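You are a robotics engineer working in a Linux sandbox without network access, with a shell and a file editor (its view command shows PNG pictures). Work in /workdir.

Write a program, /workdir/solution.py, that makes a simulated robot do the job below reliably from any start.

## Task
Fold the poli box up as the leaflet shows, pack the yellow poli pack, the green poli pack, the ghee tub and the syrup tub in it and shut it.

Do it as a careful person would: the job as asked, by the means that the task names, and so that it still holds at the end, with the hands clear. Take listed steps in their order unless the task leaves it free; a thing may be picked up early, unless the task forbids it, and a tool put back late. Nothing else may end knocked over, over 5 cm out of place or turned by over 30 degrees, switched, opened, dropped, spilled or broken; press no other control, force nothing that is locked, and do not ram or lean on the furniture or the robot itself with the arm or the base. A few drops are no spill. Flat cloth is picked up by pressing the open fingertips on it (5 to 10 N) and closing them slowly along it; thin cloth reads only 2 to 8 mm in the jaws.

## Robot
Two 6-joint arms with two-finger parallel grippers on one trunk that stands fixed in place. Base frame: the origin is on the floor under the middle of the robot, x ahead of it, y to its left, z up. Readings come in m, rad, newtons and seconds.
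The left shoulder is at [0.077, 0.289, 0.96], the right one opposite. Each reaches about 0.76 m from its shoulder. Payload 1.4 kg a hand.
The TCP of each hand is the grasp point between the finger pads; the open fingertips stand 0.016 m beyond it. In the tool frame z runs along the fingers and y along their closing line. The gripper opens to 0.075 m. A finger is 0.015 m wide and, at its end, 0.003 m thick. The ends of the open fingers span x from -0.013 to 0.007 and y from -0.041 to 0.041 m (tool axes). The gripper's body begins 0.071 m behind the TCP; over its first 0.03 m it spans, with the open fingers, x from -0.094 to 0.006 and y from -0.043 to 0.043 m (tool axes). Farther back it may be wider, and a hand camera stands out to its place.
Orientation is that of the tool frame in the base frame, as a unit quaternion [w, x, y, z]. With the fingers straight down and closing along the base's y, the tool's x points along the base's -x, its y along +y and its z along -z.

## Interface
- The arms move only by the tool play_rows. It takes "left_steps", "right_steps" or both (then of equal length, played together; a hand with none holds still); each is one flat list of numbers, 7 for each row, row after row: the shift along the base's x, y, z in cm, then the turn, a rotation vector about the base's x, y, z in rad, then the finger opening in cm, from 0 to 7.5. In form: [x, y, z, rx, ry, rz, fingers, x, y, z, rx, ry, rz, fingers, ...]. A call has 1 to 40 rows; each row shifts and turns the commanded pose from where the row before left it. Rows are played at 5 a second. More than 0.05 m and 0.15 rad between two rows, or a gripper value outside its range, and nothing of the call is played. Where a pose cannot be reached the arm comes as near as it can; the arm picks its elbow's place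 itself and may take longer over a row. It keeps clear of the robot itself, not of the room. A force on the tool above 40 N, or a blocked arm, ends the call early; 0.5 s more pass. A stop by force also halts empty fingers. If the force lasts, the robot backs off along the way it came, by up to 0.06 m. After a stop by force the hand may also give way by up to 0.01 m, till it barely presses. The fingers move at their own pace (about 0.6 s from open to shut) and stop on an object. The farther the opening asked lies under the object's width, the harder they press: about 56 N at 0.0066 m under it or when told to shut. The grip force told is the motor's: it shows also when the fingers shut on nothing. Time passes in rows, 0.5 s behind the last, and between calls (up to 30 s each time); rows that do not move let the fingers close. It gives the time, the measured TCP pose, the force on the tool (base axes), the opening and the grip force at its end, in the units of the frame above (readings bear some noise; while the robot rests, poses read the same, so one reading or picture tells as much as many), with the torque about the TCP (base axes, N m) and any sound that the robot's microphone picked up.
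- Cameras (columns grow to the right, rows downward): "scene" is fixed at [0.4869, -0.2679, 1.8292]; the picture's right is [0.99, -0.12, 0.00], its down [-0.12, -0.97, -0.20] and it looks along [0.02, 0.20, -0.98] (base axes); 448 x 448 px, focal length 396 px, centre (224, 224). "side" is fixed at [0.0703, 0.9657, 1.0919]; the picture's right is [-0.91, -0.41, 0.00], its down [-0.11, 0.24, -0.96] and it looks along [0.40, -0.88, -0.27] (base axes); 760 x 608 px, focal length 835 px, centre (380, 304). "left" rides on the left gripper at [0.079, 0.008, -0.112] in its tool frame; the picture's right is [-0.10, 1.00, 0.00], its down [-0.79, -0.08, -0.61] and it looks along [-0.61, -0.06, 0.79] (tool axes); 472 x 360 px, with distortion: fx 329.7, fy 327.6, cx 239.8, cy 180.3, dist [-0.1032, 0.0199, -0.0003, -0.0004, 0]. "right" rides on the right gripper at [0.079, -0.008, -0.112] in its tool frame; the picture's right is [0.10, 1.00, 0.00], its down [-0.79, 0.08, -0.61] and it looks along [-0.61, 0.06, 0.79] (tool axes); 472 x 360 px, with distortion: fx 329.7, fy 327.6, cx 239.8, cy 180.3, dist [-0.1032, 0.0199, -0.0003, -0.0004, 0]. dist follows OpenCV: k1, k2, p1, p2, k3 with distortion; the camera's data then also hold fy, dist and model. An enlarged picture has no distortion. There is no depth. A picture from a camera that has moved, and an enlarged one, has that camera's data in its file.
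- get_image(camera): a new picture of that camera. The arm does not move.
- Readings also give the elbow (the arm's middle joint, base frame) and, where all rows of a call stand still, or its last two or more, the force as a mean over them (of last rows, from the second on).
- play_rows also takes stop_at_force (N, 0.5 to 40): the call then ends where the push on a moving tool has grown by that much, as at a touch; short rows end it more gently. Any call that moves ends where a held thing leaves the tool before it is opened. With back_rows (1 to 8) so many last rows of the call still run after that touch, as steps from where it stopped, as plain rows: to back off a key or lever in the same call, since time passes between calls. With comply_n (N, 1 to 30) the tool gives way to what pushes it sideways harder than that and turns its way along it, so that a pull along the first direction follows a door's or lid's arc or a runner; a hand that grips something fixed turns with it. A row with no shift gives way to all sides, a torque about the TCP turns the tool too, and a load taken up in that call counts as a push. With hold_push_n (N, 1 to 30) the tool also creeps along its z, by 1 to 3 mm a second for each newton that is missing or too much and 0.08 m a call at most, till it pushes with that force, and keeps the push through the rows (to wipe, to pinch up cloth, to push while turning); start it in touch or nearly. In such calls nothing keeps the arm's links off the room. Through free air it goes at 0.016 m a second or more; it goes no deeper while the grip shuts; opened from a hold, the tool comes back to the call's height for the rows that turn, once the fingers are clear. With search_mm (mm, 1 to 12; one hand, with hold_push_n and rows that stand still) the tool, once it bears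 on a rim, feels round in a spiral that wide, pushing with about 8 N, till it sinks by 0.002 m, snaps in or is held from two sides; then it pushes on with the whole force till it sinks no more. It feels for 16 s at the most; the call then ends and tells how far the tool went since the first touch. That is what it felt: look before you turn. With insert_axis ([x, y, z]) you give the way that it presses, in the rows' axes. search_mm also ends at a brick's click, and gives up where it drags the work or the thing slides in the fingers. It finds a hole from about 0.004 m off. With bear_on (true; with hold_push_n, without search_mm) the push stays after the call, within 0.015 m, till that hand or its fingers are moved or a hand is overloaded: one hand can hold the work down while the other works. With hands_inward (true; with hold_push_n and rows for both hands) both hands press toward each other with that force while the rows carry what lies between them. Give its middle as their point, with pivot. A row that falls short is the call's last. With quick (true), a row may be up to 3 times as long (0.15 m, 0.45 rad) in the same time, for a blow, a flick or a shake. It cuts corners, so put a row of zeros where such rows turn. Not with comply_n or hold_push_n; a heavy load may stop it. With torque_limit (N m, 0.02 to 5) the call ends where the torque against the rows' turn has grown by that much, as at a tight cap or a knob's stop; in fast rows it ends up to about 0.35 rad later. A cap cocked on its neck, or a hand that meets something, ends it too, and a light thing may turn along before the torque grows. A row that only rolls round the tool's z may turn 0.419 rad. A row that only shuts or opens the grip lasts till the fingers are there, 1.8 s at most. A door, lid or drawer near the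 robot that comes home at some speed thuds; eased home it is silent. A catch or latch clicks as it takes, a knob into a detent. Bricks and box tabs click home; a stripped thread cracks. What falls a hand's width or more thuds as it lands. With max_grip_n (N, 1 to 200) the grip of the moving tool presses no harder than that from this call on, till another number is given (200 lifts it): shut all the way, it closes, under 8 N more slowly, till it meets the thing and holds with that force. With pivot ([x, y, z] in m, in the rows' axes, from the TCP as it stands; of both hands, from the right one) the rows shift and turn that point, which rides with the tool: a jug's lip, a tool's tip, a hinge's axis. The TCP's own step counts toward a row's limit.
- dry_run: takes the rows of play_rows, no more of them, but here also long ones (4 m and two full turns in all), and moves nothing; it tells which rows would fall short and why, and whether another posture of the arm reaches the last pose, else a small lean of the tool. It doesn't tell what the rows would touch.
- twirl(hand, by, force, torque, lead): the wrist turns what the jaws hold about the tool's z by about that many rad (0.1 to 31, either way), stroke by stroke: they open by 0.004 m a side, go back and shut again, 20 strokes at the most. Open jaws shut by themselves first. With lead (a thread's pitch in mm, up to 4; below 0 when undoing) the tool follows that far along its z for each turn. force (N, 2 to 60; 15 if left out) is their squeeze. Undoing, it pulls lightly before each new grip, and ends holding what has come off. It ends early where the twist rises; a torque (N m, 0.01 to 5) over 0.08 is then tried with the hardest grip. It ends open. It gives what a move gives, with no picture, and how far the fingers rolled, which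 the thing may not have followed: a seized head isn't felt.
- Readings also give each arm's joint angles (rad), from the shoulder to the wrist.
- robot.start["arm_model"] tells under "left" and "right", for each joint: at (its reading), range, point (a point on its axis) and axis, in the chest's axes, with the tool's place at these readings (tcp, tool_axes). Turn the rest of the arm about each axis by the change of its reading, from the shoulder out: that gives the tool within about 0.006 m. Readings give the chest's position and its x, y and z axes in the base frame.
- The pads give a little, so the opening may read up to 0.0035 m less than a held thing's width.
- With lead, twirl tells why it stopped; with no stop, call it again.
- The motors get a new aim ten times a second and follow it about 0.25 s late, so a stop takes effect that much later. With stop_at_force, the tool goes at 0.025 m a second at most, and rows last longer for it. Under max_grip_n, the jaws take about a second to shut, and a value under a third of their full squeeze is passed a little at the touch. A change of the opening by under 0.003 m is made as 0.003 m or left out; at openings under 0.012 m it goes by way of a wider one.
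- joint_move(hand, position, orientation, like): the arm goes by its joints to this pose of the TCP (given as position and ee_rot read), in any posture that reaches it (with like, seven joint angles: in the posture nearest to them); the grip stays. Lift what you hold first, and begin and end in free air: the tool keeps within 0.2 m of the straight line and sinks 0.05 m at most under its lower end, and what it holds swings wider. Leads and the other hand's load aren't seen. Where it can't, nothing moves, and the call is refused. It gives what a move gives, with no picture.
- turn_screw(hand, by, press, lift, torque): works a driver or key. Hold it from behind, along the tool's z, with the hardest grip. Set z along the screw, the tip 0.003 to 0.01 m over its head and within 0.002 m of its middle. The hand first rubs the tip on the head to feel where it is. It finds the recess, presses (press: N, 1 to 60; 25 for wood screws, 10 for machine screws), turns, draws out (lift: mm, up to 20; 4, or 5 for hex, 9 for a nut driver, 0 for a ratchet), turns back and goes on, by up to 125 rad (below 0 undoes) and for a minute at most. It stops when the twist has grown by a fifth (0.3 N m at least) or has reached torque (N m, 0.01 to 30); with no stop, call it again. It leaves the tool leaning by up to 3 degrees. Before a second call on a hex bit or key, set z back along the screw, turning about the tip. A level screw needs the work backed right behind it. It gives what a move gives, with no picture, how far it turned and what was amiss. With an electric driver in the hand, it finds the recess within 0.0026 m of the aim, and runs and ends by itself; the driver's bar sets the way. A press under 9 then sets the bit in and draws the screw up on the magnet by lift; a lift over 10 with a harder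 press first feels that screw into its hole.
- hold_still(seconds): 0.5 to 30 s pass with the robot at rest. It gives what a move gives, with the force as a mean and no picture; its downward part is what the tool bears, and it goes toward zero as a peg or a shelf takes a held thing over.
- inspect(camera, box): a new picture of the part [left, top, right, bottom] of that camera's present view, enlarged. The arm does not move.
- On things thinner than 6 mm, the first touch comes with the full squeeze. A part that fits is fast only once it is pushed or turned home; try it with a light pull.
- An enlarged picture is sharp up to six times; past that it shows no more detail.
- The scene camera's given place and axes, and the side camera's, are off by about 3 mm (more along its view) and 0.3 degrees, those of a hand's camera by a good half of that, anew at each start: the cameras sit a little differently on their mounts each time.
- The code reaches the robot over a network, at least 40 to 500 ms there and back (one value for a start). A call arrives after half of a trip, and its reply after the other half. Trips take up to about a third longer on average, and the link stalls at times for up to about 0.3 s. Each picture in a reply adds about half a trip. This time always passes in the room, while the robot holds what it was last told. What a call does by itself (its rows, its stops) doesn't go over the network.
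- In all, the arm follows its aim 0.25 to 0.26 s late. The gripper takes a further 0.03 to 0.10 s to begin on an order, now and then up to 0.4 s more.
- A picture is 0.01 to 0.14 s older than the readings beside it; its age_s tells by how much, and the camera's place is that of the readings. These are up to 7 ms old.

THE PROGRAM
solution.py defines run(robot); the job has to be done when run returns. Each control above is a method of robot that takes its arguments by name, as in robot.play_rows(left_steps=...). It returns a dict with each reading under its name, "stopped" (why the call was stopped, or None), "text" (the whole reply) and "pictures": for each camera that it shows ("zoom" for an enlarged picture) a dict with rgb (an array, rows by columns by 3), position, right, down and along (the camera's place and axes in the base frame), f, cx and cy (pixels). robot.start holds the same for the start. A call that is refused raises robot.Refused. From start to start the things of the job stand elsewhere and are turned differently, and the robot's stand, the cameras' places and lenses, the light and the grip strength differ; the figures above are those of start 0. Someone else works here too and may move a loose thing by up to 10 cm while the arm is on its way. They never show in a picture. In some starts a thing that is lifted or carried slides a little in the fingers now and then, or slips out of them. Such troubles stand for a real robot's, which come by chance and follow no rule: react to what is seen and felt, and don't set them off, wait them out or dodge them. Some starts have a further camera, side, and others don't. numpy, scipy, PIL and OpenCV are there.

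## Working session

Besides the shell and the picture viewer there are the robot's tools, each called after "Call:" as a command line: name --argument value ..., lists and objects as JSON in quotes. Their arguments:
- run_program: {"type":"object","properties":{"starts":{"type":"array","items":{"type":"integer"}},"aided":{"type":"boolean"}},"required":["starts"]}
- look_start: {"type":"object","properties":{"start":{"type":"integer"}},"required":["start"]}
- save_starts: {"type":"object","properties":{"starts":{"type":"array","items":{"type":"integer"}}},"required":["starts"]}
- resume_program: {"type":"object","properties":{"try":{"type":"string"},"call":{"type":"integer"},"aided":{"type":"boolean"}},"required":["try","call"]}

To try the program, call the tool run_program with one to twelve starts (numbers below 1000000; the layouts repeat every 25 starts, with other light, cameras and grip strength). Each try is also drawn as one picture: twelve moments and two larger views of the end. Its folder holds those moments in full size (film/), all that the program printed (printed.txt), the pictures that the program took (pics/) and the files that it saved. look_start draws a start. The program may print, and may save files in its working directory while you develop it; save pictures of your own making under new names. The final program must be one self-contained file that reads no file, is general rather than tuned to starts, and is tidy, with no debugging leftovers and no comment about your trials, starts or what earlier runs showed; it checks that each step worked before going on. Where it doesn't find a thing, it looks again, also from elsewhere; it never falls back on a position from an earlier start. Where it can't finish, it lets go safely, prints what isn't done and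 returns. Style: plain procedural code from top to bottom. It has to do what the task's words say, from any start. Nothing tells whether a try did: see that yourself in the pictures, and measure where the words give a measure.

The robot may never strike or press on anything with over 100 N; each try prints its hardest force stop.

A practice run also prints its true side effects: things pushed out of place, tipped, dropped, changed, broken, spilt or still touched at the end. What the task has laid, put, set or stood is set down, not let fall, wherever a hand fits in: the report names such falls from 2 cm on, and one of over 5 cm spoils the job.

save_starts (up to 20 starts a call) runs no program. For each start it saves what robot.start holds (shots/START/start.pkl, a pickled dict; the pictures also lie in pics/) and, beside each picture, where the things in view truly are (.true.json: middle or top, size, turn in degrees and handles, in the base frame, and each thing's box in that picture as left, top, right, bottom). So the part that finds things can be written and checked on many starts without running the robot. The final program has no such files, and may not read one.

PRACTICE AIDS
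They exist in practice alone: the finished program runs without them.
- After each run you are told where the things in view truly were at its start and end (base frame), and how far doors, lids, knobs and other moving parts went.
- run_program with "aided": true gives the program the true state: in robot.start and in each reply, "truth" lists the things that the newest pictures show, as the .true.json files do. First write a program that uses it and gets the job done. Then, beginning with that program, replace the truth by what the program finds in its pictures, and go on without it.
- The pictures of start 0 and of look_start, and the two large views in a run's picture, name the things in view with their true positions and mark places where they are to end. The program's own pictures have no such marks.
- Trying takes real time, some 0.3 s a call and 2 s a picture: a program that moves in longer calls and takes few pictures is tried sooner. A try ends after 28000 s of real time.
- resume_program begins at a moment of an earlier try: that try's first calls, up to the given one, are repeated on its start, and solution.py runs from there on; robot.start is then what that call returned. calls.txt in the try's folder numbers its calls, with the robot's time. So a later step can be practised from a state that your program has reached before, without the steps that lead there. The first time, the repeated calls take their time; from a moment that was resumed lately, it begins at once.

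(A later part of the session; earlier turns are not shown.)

Call:
resume_program --try "113_start142" --call 81 --aided true

```text
start 142: the program ran to its end; ended at 418 s after 67 calls; force stops 1, the hardest at 40 N; side effects: none; picture: runs/114_start142/film.png
truly, at the start (base frame, m): poli box middle [0.457, 0.105, 0.741], turned 74.0 degrees; poli pack middle [0.738, -0.088, 0.757], turned -34.0 degrees; poli box inside top [0.455, 0.105, 0.743], turned 74.0 degrees; poli pack middle [0.693, -0.154, 0.757], turned -34.0 degrees; ghee tub middle [0.608, -0.199, 0.759], turned -34.0 degrees; syrup tub middle [0.683, -0.25, 0.759], turned -34.0 degrees; poli box left back ear middle [0.31, 0.026, 0.741], turned to 0.0 degrees (shut 90.0, open 0.0); poli box back wall middle [0.341, 0.138, 0.741], turned to -0.0 degrees (shut 90.0, open 0.0); poli box left lid wing middle [0.198, 0.068, 0.741], turned to 0.0 degrees (shut 90.0, open 0.0); poli box lid middle [0.229, 0.169, 0.741], turned to -0.0 degrees (shut 90.0, open 0.0); poli box left side middle [0.425, -0.007, 0.741], turned to 0.0 degrees (shut 90.0, open 0.0); poli box right back ear middle [0.373, 0.249, 0.741], turned to 0.0 degrees (shut 90.0, open 0.0); poli box right lid wing middle [0.255, 0.272, 0.741], turned to 0.0 degrees (shut 90.0, open 0.0); poli box right side middle [0.488, 0.216, 0.741], turned to 0.0 degrees (shut 90.0, open 0.0); poli box lid flap middle [0.123, 0.199, 0.741], turned to 0.0 degrees (shut 90.0, open 0.0); poli box left front ear middle [0.543, -0.04, 0.741], turned to -0.0 degrees (shut 90.0, open 0.0)
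truly, at the end (base frame, m): poli box middle [0.324, 0.229, 0.741], turned 44.0 degrees; poli pack middle [0.738, -0.088, 0.757], turned -34.0 degrees; poli box inside top [0.323, 0.23, 0.743], turned 44.0 degrees; poli pack middle [0.693, -0.154, 0.757], turned -34.0 degrees; ghee tub middle [0.608, -0.199, 0.759], turned -34.0 degrees; syrup tub middle [0.683, -0.25, 0.759], turned -34.0 degrees
truly, parts that move: poli box left back ear turns from 90 (shut) to 0 (open) degrees: 0 at the start, -7.3 to 0.4 on the way, 0.4 at the end; poli box back wall turns from 90 (shut) to 0 (open) degrees: -0 at the start, -0 to 0.2 on the way, 0 at the end; poli box left lid wing turns from 90 (shut) to 0 (open) degrees: 0 at the start, 0 to 0 on the way, 0 at the end; poli box lid turns from 90 (shut) to 0 (open) degrees: -0 at the start, -0.2 to -0 on the way, -0 at the end; poli box left side turns from 90 (shut) to 0 (open) degrees: 0 at the start, 0 to 138.1 on the way, 78.7 at the end; poli box right back ear turns from 90 (shut) to 0 (open) degrees: 0 at the start, -76.6 to 0.1 on the way, -43.6 at the end; poli box right lid wing turns from 90 (shut) to 0 (open) degrees: 0 at the start, 0 to 0 on the way, 0 at the end; poli box right side turns from 90 (shut) to 0 (open) degrees: 0 at the start, 0 to 160.2 on the way, 89.4 at the end
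```

```bash
cd /workdir; cat > tmp/PS <<'E'
#!/bin/bash
grep -v 'hardest press\|work lag' $1 | sed 's/ [LR][FB]E=[-0-9]*//g; s/ \(WT\|IW\|FW\|LLW\|RLW\|L\|LF\|BW\)=[-0-9]*//g; s/gap [0-9.]* f [0-9]* //g; s/  */ /g; s/peek //; s/lag //g' | cut -c1-170
E
chmod +x tmp/PS; tmp/PS runs/114_start142/log.txt
```

```text
lift_side LS=88
 slide box [441, 80, 72] -> [321, 220, 42]
 see box #91 q1.00 d[-2, -2, 0] err[0, -3, 0] RS=89
 ready [320, 218, 42] merit 0 r c12 [-103, -65, 24] t33 r94 l c4 [15, -20, 6] t21 r80 cpu 9
 1 want [ 0. 0. -3.] #100 r [-7 2 2] +0d F [ 5 0 -7] l [ 0 1 -2] -0d F [ -1 -2 -11] | LS=7 RS=89 B=([2, 2, 0], 0, 0)
 2 want [ 2. 0. -2.] #103 r [-12 0 1] +0d F [ 6 1 -7] l [-1 0 -2] -0d F [ -1 -1 -10] | LS=7 RS=89 B=([2, 2, 0], 0, 0)
 3 want [ 4. -0. 1.] #106 r [ 0 -2 3] +0d F [ 6 1 -1] l [-2 2 -2] -0d F [ -2 -3 -10] | LS=8 RS=89 B=([2, 2, 0], 0, 0)
 4 want [ 5. -0. 5.] #109 r [ 1 -2 5] +0d F [10 1 3] l [-3 2 -3] -0d F [ -4 -2 -10] | LS=22 RS=89 B=([2, 2, 0], 0, 0)
 5 want [ 6. -0. 4.] #112 r [ 1 -4 1] +0d F [8 2 3] l [-2 2 -3] -1d F [-4 -3 -9] | LS=30 RS=89 B=([2, 2, 0], 0, 0)
 6 want [ 6. -0. 3.] #115 r [ 3 -4 2] +0d F [10 1 2] l [-2 1 -2] -1d F [ -6 -2 -10] | RS=89 LS=47 B=([2, 2, 0], 0, 0)
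 7 want [6. 0. 1.] #118 r [13 -3 8] -0d F [10 0 0] l [-2 1 -2] -0d F [ -6 -2 -10] | RS=89 LS=71 B=([2, 2, 0], 0, 0)
 8 want [ 6. -0. -0.] #121 r [11 -2 10] +0d F [11 0 -2] l [-2 1 -2] -0d F [ -5 -3 -10] | RS=89 LS=81 B=([2, 2, 0], 0, 0)
 9 want [ 5. 0. -1.] #124 r [ 7 -1 8] +0d F [16 0 -3] l [-2 1 -2] -0d F [ -5 -2 -10] | RS=89 LS=90 B=([2, 2, 0], 0, 0)
 10 want [ 5. 0. -3.] #127 r [ 9 -2 8] +0d F [16 0 -4] l [-2 1 -2] -0d F [ -5 -2 -10] | RS=89 LS=103 B=([2, 2, 0], 0, 0)
 11 want [ 7. -0. -4.] #130 r [19 -1 0] +0d F [27 -1 -3] l [-2 0 -2] -1d F [ -4 -3 -10] | RS=89 LS=134 B=([2, 2, 0], 0, 0)
 12 want [ 6. -0. -6.] #133 r [15 -2 1] -0d F [21 -1 -5] l [-2 2 -3] -0d F [-4 -3 -9] | RS=89 LS=136 B=([3, 1, 0], 0, 0)
 13 want [ 4. -0. -7.] #136 r [10 -1 3] -0d F [11 0 -7] l [-2 2 -2] -1d F [ -2 -4 -10] | LS=138 RS=89 B=([3, 1, 0], 0, 0)
 >> 137 _/g/lift_side/attempt ['stopped in row 3 (left hand): the force on the tool passed its limit at 40 N (the readings are from after the stop); the commanded pose is
setback: stopped in row 3 (left hand): the force on the tool passed its limit at 40 N (the readings are from after the stop); the commanded pose is now the measured one
 see tray #147 q1.00 d[0, 0, 0]
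 see box #148 q0.97 d[4, 8, 1] err[0, -3, -1] LS=77
@148 done t=417 real=199
```

```bash
cd /workdir; ls; wc -l dev/*; cat dev/build.sh; diff -rq dev tmp/dev113
```

```text
__pycache__
dev
pics
runs
shots
solution.py
start0
tmp
   150 dev/10_geom.py
   225 dev/20_arm.py
   253 dev/25_plan.py
   135 dev/30_see.py
   150 dev/40_cal.py
   228 dev/42_room.py
   313 dev/44_track.py
   285 dev/45_slide.py
   123 dev/50_fold.py
    94 dev/52_pry.py
   195 dev/55_fold2.py
    95 dev/57_lid.py
   151 dev/60_pack.py
   139 dev/65_shut.py
    55 dev/70_run.py
   113 dev/90_dbg.py
    41 dev/base0.py
     3 dev/build.sh
    20 dev/kin.py
     2 dev/outline.py
  2770 total
#!/bin/bash
# usage: dev/build.sh  (experiment on stdin)
cd /workdir; cat dev/[1-9]?_*.py > solution.py; cat >> solution.py; python3 -m py_compile solution.py
```

```bash
cd /workdir; cat dev/52_pry.py
```

```text
def ears_of(side):
    return [name for name in PANELS if PANELS[name][0] == side]


def pry_poses(name, y, upright):
    """One fingertip bears on the base by the crease, while the other is squeezed against the side's edge and takes it up."""
    _, point, axis, _ = PANELS[name]
    out = np.cross(EZ, axis)
    side = np.sign(upright[:, 1] @ out)

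    def pose(angle, off=0.0, up=0.0, load=1.0, spread=0.0):
        tip = on_panel(name, [139.6 * out[0], y, 0], angle) + out * off
        span = tip - [point[0] - 7 * out[0], y, CARD + angle / 28]
        axes, opening = turn(axis, np.degrees(np.arctan2(span[2], span @ out))) @ upright, np.linalg.norm(span)
        outer = turn(axis, angle) @ (EZ * min(angle / 13, 1) * TORQUE * 186 / 48 - out * 12) * (off == 0) - EZ * spread
        net = -(EZ * 20 + out * 4.5 * (off == 0)) * load
        return tool(tip - span + EZ * up, axes, opening, pad_corner(axes, -side, opening), net, np.cross(span * MM, outer))

    down = [pose(0, 6, up=12, load=0), pose(0, 6, load=0), pose(0, 6, spread=5)]
    lift = [pose(0, spread=5)] * 4 + [pose(0, spread=1)] + [pose(a) for a in np.linspace(3, 27, 9)]
    return down, lift, [pose(27, 6, load=0.8), pose(20, 10, up=6, load=0)]


def pry_job(name):
    works = []
    for y in (-55, 0, 55):
        for flip in (-1, 1):
            for lean in (-30, -15, 0, 15, 30):
                down, lift, away = strokes = pry_poses(name, y, turn(EX, lean) @ facing(EX, flip))
                works += [(abs(lean) / 2 + abs(y) / 30, hand, [down[0], lift[0], lift[-1], away[-1]], strokes) for hand in HANDS]
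    return works, panels((name, *ears_of(name)))


def side_stroke(name, y, upright):
    """A pad goes under the edge of a side that stands off the table, takes it right over and lets it back."""
    _, point, axis, _ = PANELS[name]
    out, rest = np.cross(EZ, axis), S["angles"][name]
    side = np.sign(upright[:, 1] @ out)

    def pose(angle, under, share=0.0, push=0.0, off=0.0, down=0.0):
        wedge, opening = np.interp(angle, (35, 110), (15, -12)), np.interp(angle, (95, 140), (75, 30))
        axes, M = turn(axis, -wedge) @ upright, turn(axis, angle)
        past = np.clip((angle + wedge - 85) / 10, 0, 1)
        tip = on_panel(name, [139.6 * out[0], y, 0], angle) - under * (turn(axis, max(angle, 90 - wedge)) @ out) + off * out
        torque = share * TORQUE * 186 * np.interp(angle, (40, 70, 135, 150), (1, 0.8, 0.9, 1.7))
        return tool(tip, axes, opening, pad_corner(axes, side, opening), M @ (EZ * torque / (48 - under * past) - out * push) - EZ * down)

    gap = min(49.5 * np.sin(np.radians(rest)), 15.0)
    stroke = [pose(rest, -12, off=11), pose(rest, gap, off=10, down=3 * (gap < 15)),
              pose(rest, gap, 0, 2, down=2 * (gap < 15)), pose(rest + 3, gap, 0.2, 4 * (gap < 15))]
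    stroke += [pose(a, np.interp(a, (50, 85), (gap, 15)), min(1.0, (a - rest) / (rest / 0.62 + 13 - rest)), np.interp(a, (25, 55), (4, 2.5)))
               for a in np.linspace(rest + 13, OVERFOLD + 6, 12)]
    return stroke + [pose(a, 15, (a - 90) / 85, 1) for a in (135, 115, 95)] + [pose(85, 4, off=12)]


def side_job(name):
    sign = np.sign(PANELS[name][1][0])
    works = []
    for y in (-70, -35, 0, 35, 70):
        for flip in (-1, 1):
            for lean in (-30, -15, 0, 15, 30):
                stroke = side_stroke(name, y, turn(EX, lean) @ facing(EX, flip))
                works += [(abs(lean) / 3 + abs(y) / 30, hand, [stroke[k] for k in (1, 4, 7, 10, 13, 15)], stroke) for hand in HANDS]
    places = [(max(0, -sign * x - 20) ** 2 / 90 + abs(y) / 40, x, y) for x in sign * np.array([-55, -35, -15]) for y in (-85, -55, -20, 20, 55, 85)]
    solids = panels() + panels(**{name: 120}) + panels(**{name: OVERFOLD})
    return works, panels((name, *ears_of(name))), holds_at(places, 15, (sign * 5, 0, 0)), solids


def pry(hand, strokes, hold):
    down, lift, away = strokes
    travel(hand, down[0], 70, "box")
    move(hand, *down[1:], step=6)
    play({hand: [(p, R, 0.0, load) for p, R, _, load in lift]}, max_grip_n=14)
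    S["aim"][hand] = (*S["aim"][hand][:2], gap(hand), S["aim"][hand][3])
    move(hand, *away, step=10, max_grip_n=200)


def lift_side(hand, stroke, hold):
    take_hold(hold)
    travel(hand, stroke[0], 60)
    work(hand, stroke[1:16], hold)
    S["reply"] = S["robot"].hold_still(seconds=25)
    work(hand, stroke[16:], hold, 8)


def fold_sides():
    for name in handiest(SIDES, 85, side_job):
        if S["angles"][name] < 12:
            S["angles"][name] = 0.0
            attempt(lambda: pry_job(name), pry, {})
            S["angles"][name] = 7.0
        attempt(lambda: side_job(name), lift_side, {name: 88.0, **dict.fromkeys(ears_of(name), -15.0)}, 42)
```

```bash
cd /workdir; ls runs/114_start142/ runs/114_start142/pics | head -80; cat tmp/pc.py; tail -25 runs/114_start142/calls.txt | cut -c1-200
```

```text
runs/114_start142/:
calls.txt
film
film.png
log.txt
m_147_T.pkz
m_148_B.pkz
m_91_B.pkz
pics
printed.txt
solution.py
state_148.pkz

runs/114_start142/pics:
113_zoom.json
113_zoom.png
115_zoom.json
115_zoom.png
124_zoom.json
124_zoom.png
127_zoom.json
127_zoom.png
133_right.json
133_right.png
134_left.json
134_left.png
137_right.json
137_right.png
138_left.json
138_left.png
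140_right.json
140_right.png
141_left.json
141_left.png
143_right.json
143_right.png
144_left.json
144_left.png
146_right.json
146_right.png
147_left.json
147_left.png
149_right.json
149_right.png
150_left.json
150_left.png
152_right.json
152_right.png
153_left.json
153_left.png
155_right.json
155_right.png
156_left.json
156_left.png
158_right.json
158_right.png
159_left.json
159_left.png
161_right.json
161_right.png
162_left.json
162_left.png
164_right.json
164_right.png
165_left.json
165_left.png
167_right.json
167_right.png
168_left.json
168_left.png
171_right.json
171_right.png
172_left.json
172_left.png
184_zoom.json
184_zoom.png
185_zoom.json
185_zoom.png
import sys,glob; sys.path.insert(0,'/workdir/tmp'); from mont import mont
def pic(run,n):
    calls=[int(l.split()[0]) for l in open(f'/workdir/runs/{run}/calls.txt') if 'inspect' in l or 'get_image' in l]
    fs=[f for f in sorted(glob.glob(f'/workdir/runs/{run}/pics/*.png'),key=lambda f:int(f.split('/')[-1].split('_')[0])) if '/000_' not in f]
    return fs[len(fs)-len(calls)+calls.index(n)]
if __name__=='__main__':
    fs=[];run=None
    for a in sys.argv[2:]:
        if a.endswith('.png'): fs.append(a)
        elif '_' in a: run=a
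        else: fs.append(pic(run,int(a)))
    mont(fs,int(sys.argv[1]))
124 382.1 s get_image
125 383.5 s play_rows
126 383.7 s get_image
127 384.0 s get_image
128 385.2 s play_rows
129 385.4 s get_image
130 385.6 s get_image
131 387.0 s play_rows
132 387.2 s get_image
133 387.5 s get_image
134 388.7 s play_rows
135 388.8 s get_image
136 389.1 s get_image
137 390.4 s play_rows
138 392.4 s play_rows
139 393.3 s play_rows
140 395.4 s play_rows
141 404.1 s play_rows
142 405.1 s joint_move
143 407.0 s play_rows
144 408.5 s play_rows
145 416.1 s play_rows
146 417.0 s joint_move
147 417.2 s inspect
148 417.5 s inspect
```

```bash
cd /workdir; cat dev/50_fold.py; cat dev/25_plan.py
```

```text
# ---------------------------------------------------------------- folding

TORQUE = 1.6  # what a crease needs to go on folding, N mm for each mm of its length
OVERFOLD = 152.0  # folded this far, a crease comes back to about a right angle


def springs_back_to(angle):
    return max(0.0, 0.62 * (angle - 13))


def on_panel(name, point, angle=None):
    """Where a point of the flat blank is now, or would be with its panel at this angle."""
    point = np.asarray(point, float)
    while name != "base":
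        parent, hinge, axis, _ = PANELS[name]
        hinge = np.array([*hinge, CARD / 2])
        point = turn(axis, S["angles"][name] if angle is None else angle) @ (point - hinge) + hinge
        name, angle = parent, None
    return point


def facing(out, flip):
    """Tool axes with the fingers straight down, closing along a direction."""
    return np.array([cross(flip * out, -EZ), flip * out, -EZ]).T


def pad_corner(axes, side, opening):
    """The lowest corner of a finger's pad, in the tool frame."""
    return np.array([np.clip(-60 * axes[2, 0], -6.3, 6.3), side * opening / 2, TIP])


def holds_at(places, press, push=(0, 0, 0)):
    """A function that gives the options for pressing the blank on the table with shut fingers, at places (cost, x, y)."""
    tilts = ((0, 0), (15, -15), (15, 15), (22, 0), (32, -15), (32, 15), (35, 0), (46, 0))
    costs, heights, leans = (np.array(column) for column in zip(*(
        (tilt / 12 + abs(sway) / 15 + abs(roll) / 60, CARD + 2 + tilt / 15, turn(EY, -tilt) @ turn(EX, sway) @ turn(EZ, roll) @ DOWN)
        for tilt, sway in tilts for roll in (-90, -45, 0, 45, 90))))

    def options():
        found, force = [], box_axes() @ push - EZ * press
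        for hand in HANDS:
            for cost, x, y in places:
                axes = turn(EZ, heading(hand, to_world([x, y, 0]))) @ leans
                arms = axes[:, :, 2] * TIP * MM
                poses = zip(to_world([x, y, 0]) + np.outer(heights * MM, EZ) - arms, axes, 0 * costs, np.c_[force + 0 * arms, cross(arms, force)])
                found += [(cost + more, hand, [pose], (press, 0.65, 0)) for more, pose in zip(costs, poses)]
        return found

    return options


def take_hold(hold):
    _, hand, (pose,), (press, *_) = hold
    loose = (*pose[:3], NO_LOAD)
    travel(hand, displaced(loose, EZ * 0.012), 90, "box")
    move(hand, loose, loaded(pose, -EZ * press), step=4)


def loaded(pose, force):
    """The pose with a force (base frame) at the fingertips."""
    return (*pose[:3], np.r_[force, np.cross(pose[1][:, 2] * TIP * MM, force)])


def work(hand, poses, hold, step=5.0):
    """Move one hand while the other holds the blank down and against its push."""
    path, last = [], S["aim"][hand]
    for pose in poses:
        path += line(last, pose, step)
        last = pose
    held = [loaded(hold[2][0], -hold[3][1] * pose[3][:3] * [1, 1, 0] - EZ * hold[3][0]) for pose in path]
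    play({hand: path, hold[1]: held})


def pinch_and_turn(hand, strokes, hold, dwell=0.0):
    come, fold, back, go = strokes
    if hold:
        take_hold(hold)
    travel(hand, come[0], 80, None if hold else "box")
    move(hand, come[1], step=8)
    play({hand: [come[2]] * 4})
    if not 0.8 < gap(hand) < 7:
        raise Setback("the pinch missed")
    move(hand, *fold, step=10)
    if dwell:
        S["reply"] = S["robot"].hold_still(seconds=dwell)
    move(hand, *back, step=10)
    play({hand: [go[0]] * 3})
    move(hand, go[1], step=12)


def roll_and_hold(hand, strokes, hold):
    """A crease that is held folded for a while springs back less."""
    pinch_and_turn(hand, strokes, hold, 5.0)


def attempt(job, action, expected, good=50):
    """Do a job once, get the hands clear, and see how near the panels have come to the angles that are expected."""
    chosen = []
    try:
        (_, hand, _, strokes), hold = chosen = ready(job, good)
        action(hand, strokes, hold)
        park(hand)
        park(other(hand))
    except Setback as reason:
        blame(*chosen)
        recover(reason)
    look_at("box", expected)


def handiest(names, least, job):
    """One after the other, the panel that is easiest to work on of those that do not yet rest at the least angle."""
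    failures = dict.fromkeys(names, 0)
    for tries in range(4 * len(names) + 4):
        left = [name for name in names if S["angles"][name] < least - min(6, 2 * (tries // len(names)))]
        if not left:
            return
        name = max(left, key=lambda name: (-failures[name], plan(*job(name))[0])) if left[1:] else left[0]
        before = S["angles"][name]
        yield name
        failures[name] += S["angles"][name] < before + 15
    raise Trouble("the " + left[0] + " will not stay folded")


# ---------------------------------------------------------------- keeping clear
# The arms are modelled as balls, obstacles as convex solids (A, b), which hold the points x with A x <= b.

# x, y, z and radius in the tool frame (mm); a finger's y counts from its pad
FINGER_BALLS = np.array([
    (-1, 2, 11, 5), (3, 3, -2, 5), (-17, 3, -1, 6), (2, 5, -20, 7), (-31, 5, -19, 8), (0, 7, -40, 9), (-24, 7, -42, 12),
    (-48, 7, -36, 10), (-70, 8, -52, 11), (-88, 9, -58, 11), (-6, 11, -60, 14)], float)
HAND_BALLS = np.array([
    (-10, 30, -80, 20), (-10, -30, -80, 20), (-80, 32, -76, 22), (-80, -32, -76, 22), (-44, 24, -80, 24), (-44, -24, -80, 24),
    (-44, 0, -118, 33), (-74, 0, -98, 20), (88, 0, -113, 24), (48, 0, -119, 12), (12, 0, -124, 12)], float)
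RADII = MM * np.r_[FINGER_BALLS[:, 3], FINGER_BALLS[:, 3], HAND_BALLS[:, 3], 35, 42, 50, 36, 36, 36, 42, 58, 58, [42] * 5]
UPPER = -5  # the last balls are the upper arm's
TIP_BALLS = [0, len(FINGER_BALLS)]
BIG_BALLS = np.r_[TIP_BALLS, 6, 6 + len(FINGER_BALLS), np.flatnonzero(RADII > 0.0125)]
FRONT_BALLS = np.arange(2 * len(FINGER_BALLS) + len(HAND_BALLS))
PARKED = np.array([-0.5, -0.55, 1.28, 1.45, np.pi / 2, 0.0])


def other(hand):
    return HANDS[1 - HANDS.index(hand)]


def block(centre, axes, half):
    A = np.vstack([axes.T, -axes.T])
    return A, A @ centre + np.r_[half, half]


SHELF = block(np.array([0.06, 0, 0.841]), np.eye(3), [0.12, 0.438, 0.063])


def slab(name, frames):
    """A panel of the box as an obstacle."""
    outline = cv2.convexHull(np.array(PANELS[name][3], np.float32))[:, 0].astype(float)
    sides = np.roll(outline, -1, 0) - outline
    A = np.vstack([np.c_[sides[:, 1], -sides[:, 0], 0 * sides[:, 0]] / np.linalg.norm(sides, axis=1)[:, None], EZ, -EZ])
    b = np.r_[(A[:-2, :2] * outline).sum(1), CARD, 0] * MM
    R, t = frames[name]
    A = A @ (box_axes() @ R).T
    return A, b + A @ to_world(t)


def panels(skip=(), **changes):
    """The raised panels as obstacles."""
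    frames = panel_frames({**S["angles"], **changes})
    return [slab(name, frames) for name, (R, t) in frames.items() if name not in skip and (R[2, 2] < 0.99 or t[2] > 8)]


def sweeping(states, touched=(), skip=()):
    """The panels as obstacles that change from pose to pose; the fingers may meet those that are touched."""
    frames = [panel_frames({**S["angles"], **state}) for state in states]
    raised = [name for name in PANELS if name not in skip and any(f[name][0][2, 2] < 0.99 or f[name][1][2] > 8 for f in frames)]
    slabs = {name: [np.array(a) for a in zip(*(slab(name, f) for f in frames))] for name in raised}
    return [(A, b, 2 * len(FINGER_BALLS) * (name in touched)) for name, (A, b) in slabs.items()]


def balls(hand, q, opening, cal=None):
    """The middles of the arm's balls, at one or many sets of joint angles."""
    p, R, points, axes = forward(hand, q, cal)
    finger = FINGER_BALLS[:, :3] + np.asarray(opening, float)[..., None, None] / 2 * EY
    local = np.concatenate([finger, finger * [1, -1, 1], HAND_BALLS[:, :3] + 0 * finger[..., :1, :]], -2) * MM
    elbow, knuckle, wrist = (points[..., k, :] for k in (2, 3, 4))
    above = cross(knuckle - elbow, axes[..., 1, :]) / FOREARM
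    links = [wrist, wrist - S["feet"][hand][1] * 0.066 * axes[..., 4, :], knuckle + 0.15 * (wrist - knuckle)]
    links += [knuckle + (elbow - knuckle) * s + max(0.018, 0.04 * s * (s < 1)) * above for s in (0.15, 0.3, 0.45, 0.6, 0.8, 1)]
    links += [elbow + (points[..., 1, :] - elbow) * s for s in (0.15, 0.4, 0.65, 0.9, 1.15)]
    return np.concatenate([p[..., None, :] + local @ np.swapaxes(R, -1, -2), np.stack(links, -2)], -2)


def distance(middles, solid):
    A, b, first = (*solid, 0)[:3]
    return ((A @ middles[..., first:UPPER, :].swapaxes(-1, -2) - b[..., None]).max(-2) - RADII[first:UPPER]).min(-1)


def squares(a, b):
    """The squared distances between two sets of points."""
    return (a * a).sum(-1)[..., None] + (b * b).sum(-1)[..., None, :] - 2 * a @ b.swapaxes(-1, -2)


def stacked(paths):
    return [np.array([[pose[k] for pose in path] for path in paths]) for k in range(4)]


def assess(hand, p, R, opening, load, solids):
    """For paths of equal length: the least clearance (mm), and the balls as they stand and as they are commanded."""
    q, room = inverse(hand, p, R)
    loaded_q = q + (jacobian(hand, q) @ load[..., None])[..., 0] / STIFFNESS
    command = loaded_q - S["cal"][hand][:6]
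    room = np.minimum(room, joint_room(hand, command))
    middles, sent = balls(hand, q, opening), balls(hand, command, opening, AS_READ)
    height, index = middles[..., 2] - RADII - TABLE, cells(middles)
    own = np.sqrt(squares(middles[..., UPPER + 1:, :], middles[..., FRONT_BALLS, :]).min(-2))
    gaps = [(room - 0.03) * 0.25, (room > 0.03) - 0.5, 2 * (MOST_GIVE - np.linalg.norm(forward(hand, loaded_q)[0] - p, axis=-1)),
            np.delete(height, TIP_BALLS, -1).min(-1) + 0.012, (own - RADII[FRONT_BALLS]).min(-1) - 0.05,
            np.where(height < 0.012, 2 * S["top"][index] * MM - 0.016, 1).min(-1),
            np.maximum(S["clutter"][index] * MM - RADII, height - 0.11).min(-1), distance(sent, SHELF) - 0.012]
    gaps += [distance(middles, solid) for solid in (SHELF, *S["room"].values(), *solids)]
    return np.min([g.min(1) for g in gaps], 0) / MM, np.stack([middles, sent], 2).reshape(len(p), -1, len(RADII), 3)


def apart(one, many):
    """The least distance (mm) between the balls of one path and those of each of many paths."""
    a, b = (np.float32(middles[..., BIG_BALLS, :] - [0.4, 0, TABLE]) for middles in (one, many))
    d = np.sqrt(np.abs(squares(a, b.reshape(-1, 3)).min(0))) - RADII[BIG_BALLS, None].astype(np.float32)
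    return (d.min(0).reshape(b.shape[:-1]) - RADII[BIG_BALLS]).min((1, 2)) / MM


def rank(options, solids, least=0, enough=20):
    """Options are (cost, hand, path, details). Gives those that are clear, best first, with merit and balls.

    An option that has led to a setback has less merit from then on.
    """
    ranked = []
    for hand in HANDS:
        own = [option for option in options if option[1] == hand]
        if own:
            p, R, opening, load = stacked([option[2] for option in own])
            gaps, middles = assess(hand, p, R, opening, load, solids)
            merits = np.minimum(gaps, enough) - [option[0] for option in own]
            for place, axes, _, _ in S["setbacks"][hand]:
                merits -= 8 * (np.linalg.norm(p[:, -1] - place, axis=1) + 0.1 * np.linalg.norm(R[:, -1] - axes, axis=(1, 2)) < 0.025)
            ranked += [entry for g, *entry in zip(gaps, merits, own, middles) if g > least]
    return sorted(ranked, key=lambda entry: -entry[0])


def blame(*options):
    for _, hand, path, _ in filter(None, options):
        S["setbacks"][hand].append(path[-1])


def choose(works, holds):
    """The best pair of ranked options, one for each hand, in which the arms keep apart and the blank does not spin."""
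    best = (-np.inf, None, None)
    for hand in HANDS:
        partners = [entry for entry in holds if entry[1][1] != hand]
        if not partners:
            continue
        merits, middles = np.array([entry[0] for entry in partners]), np.array([entry[2] for entry in partners])
        press, _, late = partners[0][1][3]
        for merit, option, own in [entry for entry in works if entry[1][1] == hand][:40]:
            twist = np.abs([cross(p - middles[:, 0, 0], load[:3])[:, 2] + load[5] for p, _, _, load in option[2]]).max(0)
            total = merit + merits - 40 * np.maximum(twist - 0.2 * (press > 0), 0)
            fit = np.flatnonzero((twist < 0.5) & (total + 30 > best[0]))[:250]
            if len(fit):
                gaps = apart(own[2 * late:], middles[fit])
                total = np.where(gaps > 4, total[fit] + np.minimum(gaps, 30), -np.inf)
                if total.max() > best[0]:
                    best = total.max(), option, partners[fit[total.argmax()]][1]
    return best


def plan(works, obstacles, holds=None, hold_obstacles=(), *shapes):
    """The merit of the best way to do a job, and its options for the working hand and for the holding one.

    A job is the options and obstacles for the working hand, a function that gives the options for the holding
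    hand, that hand's obstacles, and then the shapes through which the box passes.
    """
    ranked = rank(works, [*obstacles, tray_solid()])
    if not ranked or (elbow_room("box", S["box"][None], swept(shapes), None, shapes) if shapes else footing("box", S["box"][None])) < 3:
        return -np.inf, None, None
    return choose(ranked, rank(holds(), [*hold_obstacles, tray_solid()])) if holds else (ranked[0][0] + 50, ranked[0][1], None)


def standing(hand):
    p, R, opening, _ = S["aim"][hand]
    return balls(hand, inverse(hand, p, R)[0], opening)[None, None]


def hovering(hand, pose, height):
    """Joint angles that have the fingertips straight above their place in a pose; the tool leans outward if it has to."""
    p, R = raised(pose, height)[:2]
    leans = np.array([turn(unit(cross(p - S["feet"][hand][0], EZ)), a) for a in range(0, 70, 5)]) @ R
    q, room = inverse(hand, p + (R[:, 2] - leans[:, :, 2]) * TIP * MM, leans)
    return q[np.argmax(np.minimum(room, 0.05))]


def travel(hand, pose, height=90, thing=None, **options):
    """Go up, across by the joints, and down to a pose, by the lowest way that is clear, if the thing is still there."""
    start, rng = S["aim"][hand], np.random.default_rng(0)
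    low, high = S["ranges"][hand].T + S["cal"][hand][:6] + [[0.04, 0.04, 0.42, 0.04, 0.04, 0.04], [-0.04] * 6]
    solids = [SHELF, *S["room"].values(), *(panels() if "box" in S else [])]
    lifts, best = height + np.array([0, 50, 110, 170]), (-np.inf, None)
    for k in range(300):
        ends = lifts[[k // 3] * 2] if k < 12 else rng.choice(lifts, 2)
        q0, q1 = (np.clip(hovering(hand, a, lift), low, high) for a, lift in zip((start, pose), ends))
        middle = (q0 + q1) / 2
        via = (middle, middle - [0, 0.35, 0, -0.2, 0, 0], (middle + PARKED) / 2)[k % 3] + rng.normal(0, 0.3, 6) * (k >= 12)
        via = np.clip(via, low + 0.06, high - 0.06)
        across = swing(hand, q0, via, pose[2]) + swing(hand, via, q1, pose[2])
        p, R, opening, _ = (a[0] for a in stacked([across]))
        middles = balls(hand, inverse(hand, p, R)[0], opening)
        gaps = [distance(middles, solid).min() for solid in solids] + [(middles[..., 2] - RADII).min() - TABLE - 0.025]
        gaps += [(p @ A.T - b).max(-1).min() - 0.045 for A, b in solids if options.get("carrying")]
        clear = min(min(gaps) / MM, apart(middles, standing(other(hand)))[0], 25)
        if clear > best[0] + 2:
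            best = clear, line(start, pose_at(hand, q0, start[2])) + across
        if best[0] > 22 - k / 12:
            break
    if best[0] < 5:
        print("tight travel", hand, best[0])
    if thing:
        play({hand: best[1]})
        make_sure(thing)
    play({hand: best[1] * (not thing) + line(best[1][-1], pose, 25)}, **options)


def park(hand):
    """Lift the hand and put it out of the way."""
    goal = pose_at(hand, PARKED, S["aim"][hand][2])
    if np.linalg.norm(goal[0] - S["aim"][hand][0]) > MM:
        travel(hand, goal, 130)
    p, R = S["sent"][hand]
    if hand in S["unsure"] or np.linalg.norm(p - read_pose(hand)[0]) > 0.012:
        S["reply"] = S["robot"].joint_move(hand=hand, position=p.tolist(), like=S["reply"][hand + "_joint angles"],
                                           orientation=np.roll(Rotation.from_matrix(R).as_quat(), 1).tolist())
        S["unsure"].discard(hand)


def let_go():
    """From whatever state: take off all load, open the fingers, draw them back and park the hands; a holding one goes last."""
    for _ in range(4):
        try:
            first, last = sorted(HANDS, key=lambda hand: (gap(hand) < 1, -S["aim"][hand][0][2]))
            if gap(last) < 1 and S["aim"][last][0][2] < TABLE + 0.03:
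                move(last, loaded(S["aim"][last], -EZ * 8))
            for hand in (first, last):
                p, R, opening, _ = S["aim"][hand]
                if p[2] < TABLE + 0.3:
                    move(hand, (p, R, opening, NO_LOAD))
                    opening = 75.0 * (gap(hand) > 1)
                    for _ in range(2):
                        if gap(hand) < opening - 5:
                            play({hand: [(p, R, opening, NO_LOAD)] * 5}, max_grip_n=200)
                    back = p + (EZ - 3 * R[:, 2]) * 0.01
                    if inverse(hand, back, R)[1] > 0.03:
                        move(hand, (back, R, opening, NO_LOAD), step=10)
                park(hand)
            return
        except Setback as reason:
            print("while drawing back:", reason)
    raise Trouble("the hands cannot get clear")


def retract():
    """Draw both hands up from where they start, and turn them aside."""
    paths = {}
    for hand in HANDS:
        high = np.r_[joints(hand)[0], PARKED[1:]]
        paths[hand] = swing(hand, joints(hand), high, 75.0) + swing(hand, high, PARKED, 75.0)
    play(paths)
    for hand in HANDS:
        park(hand)
```

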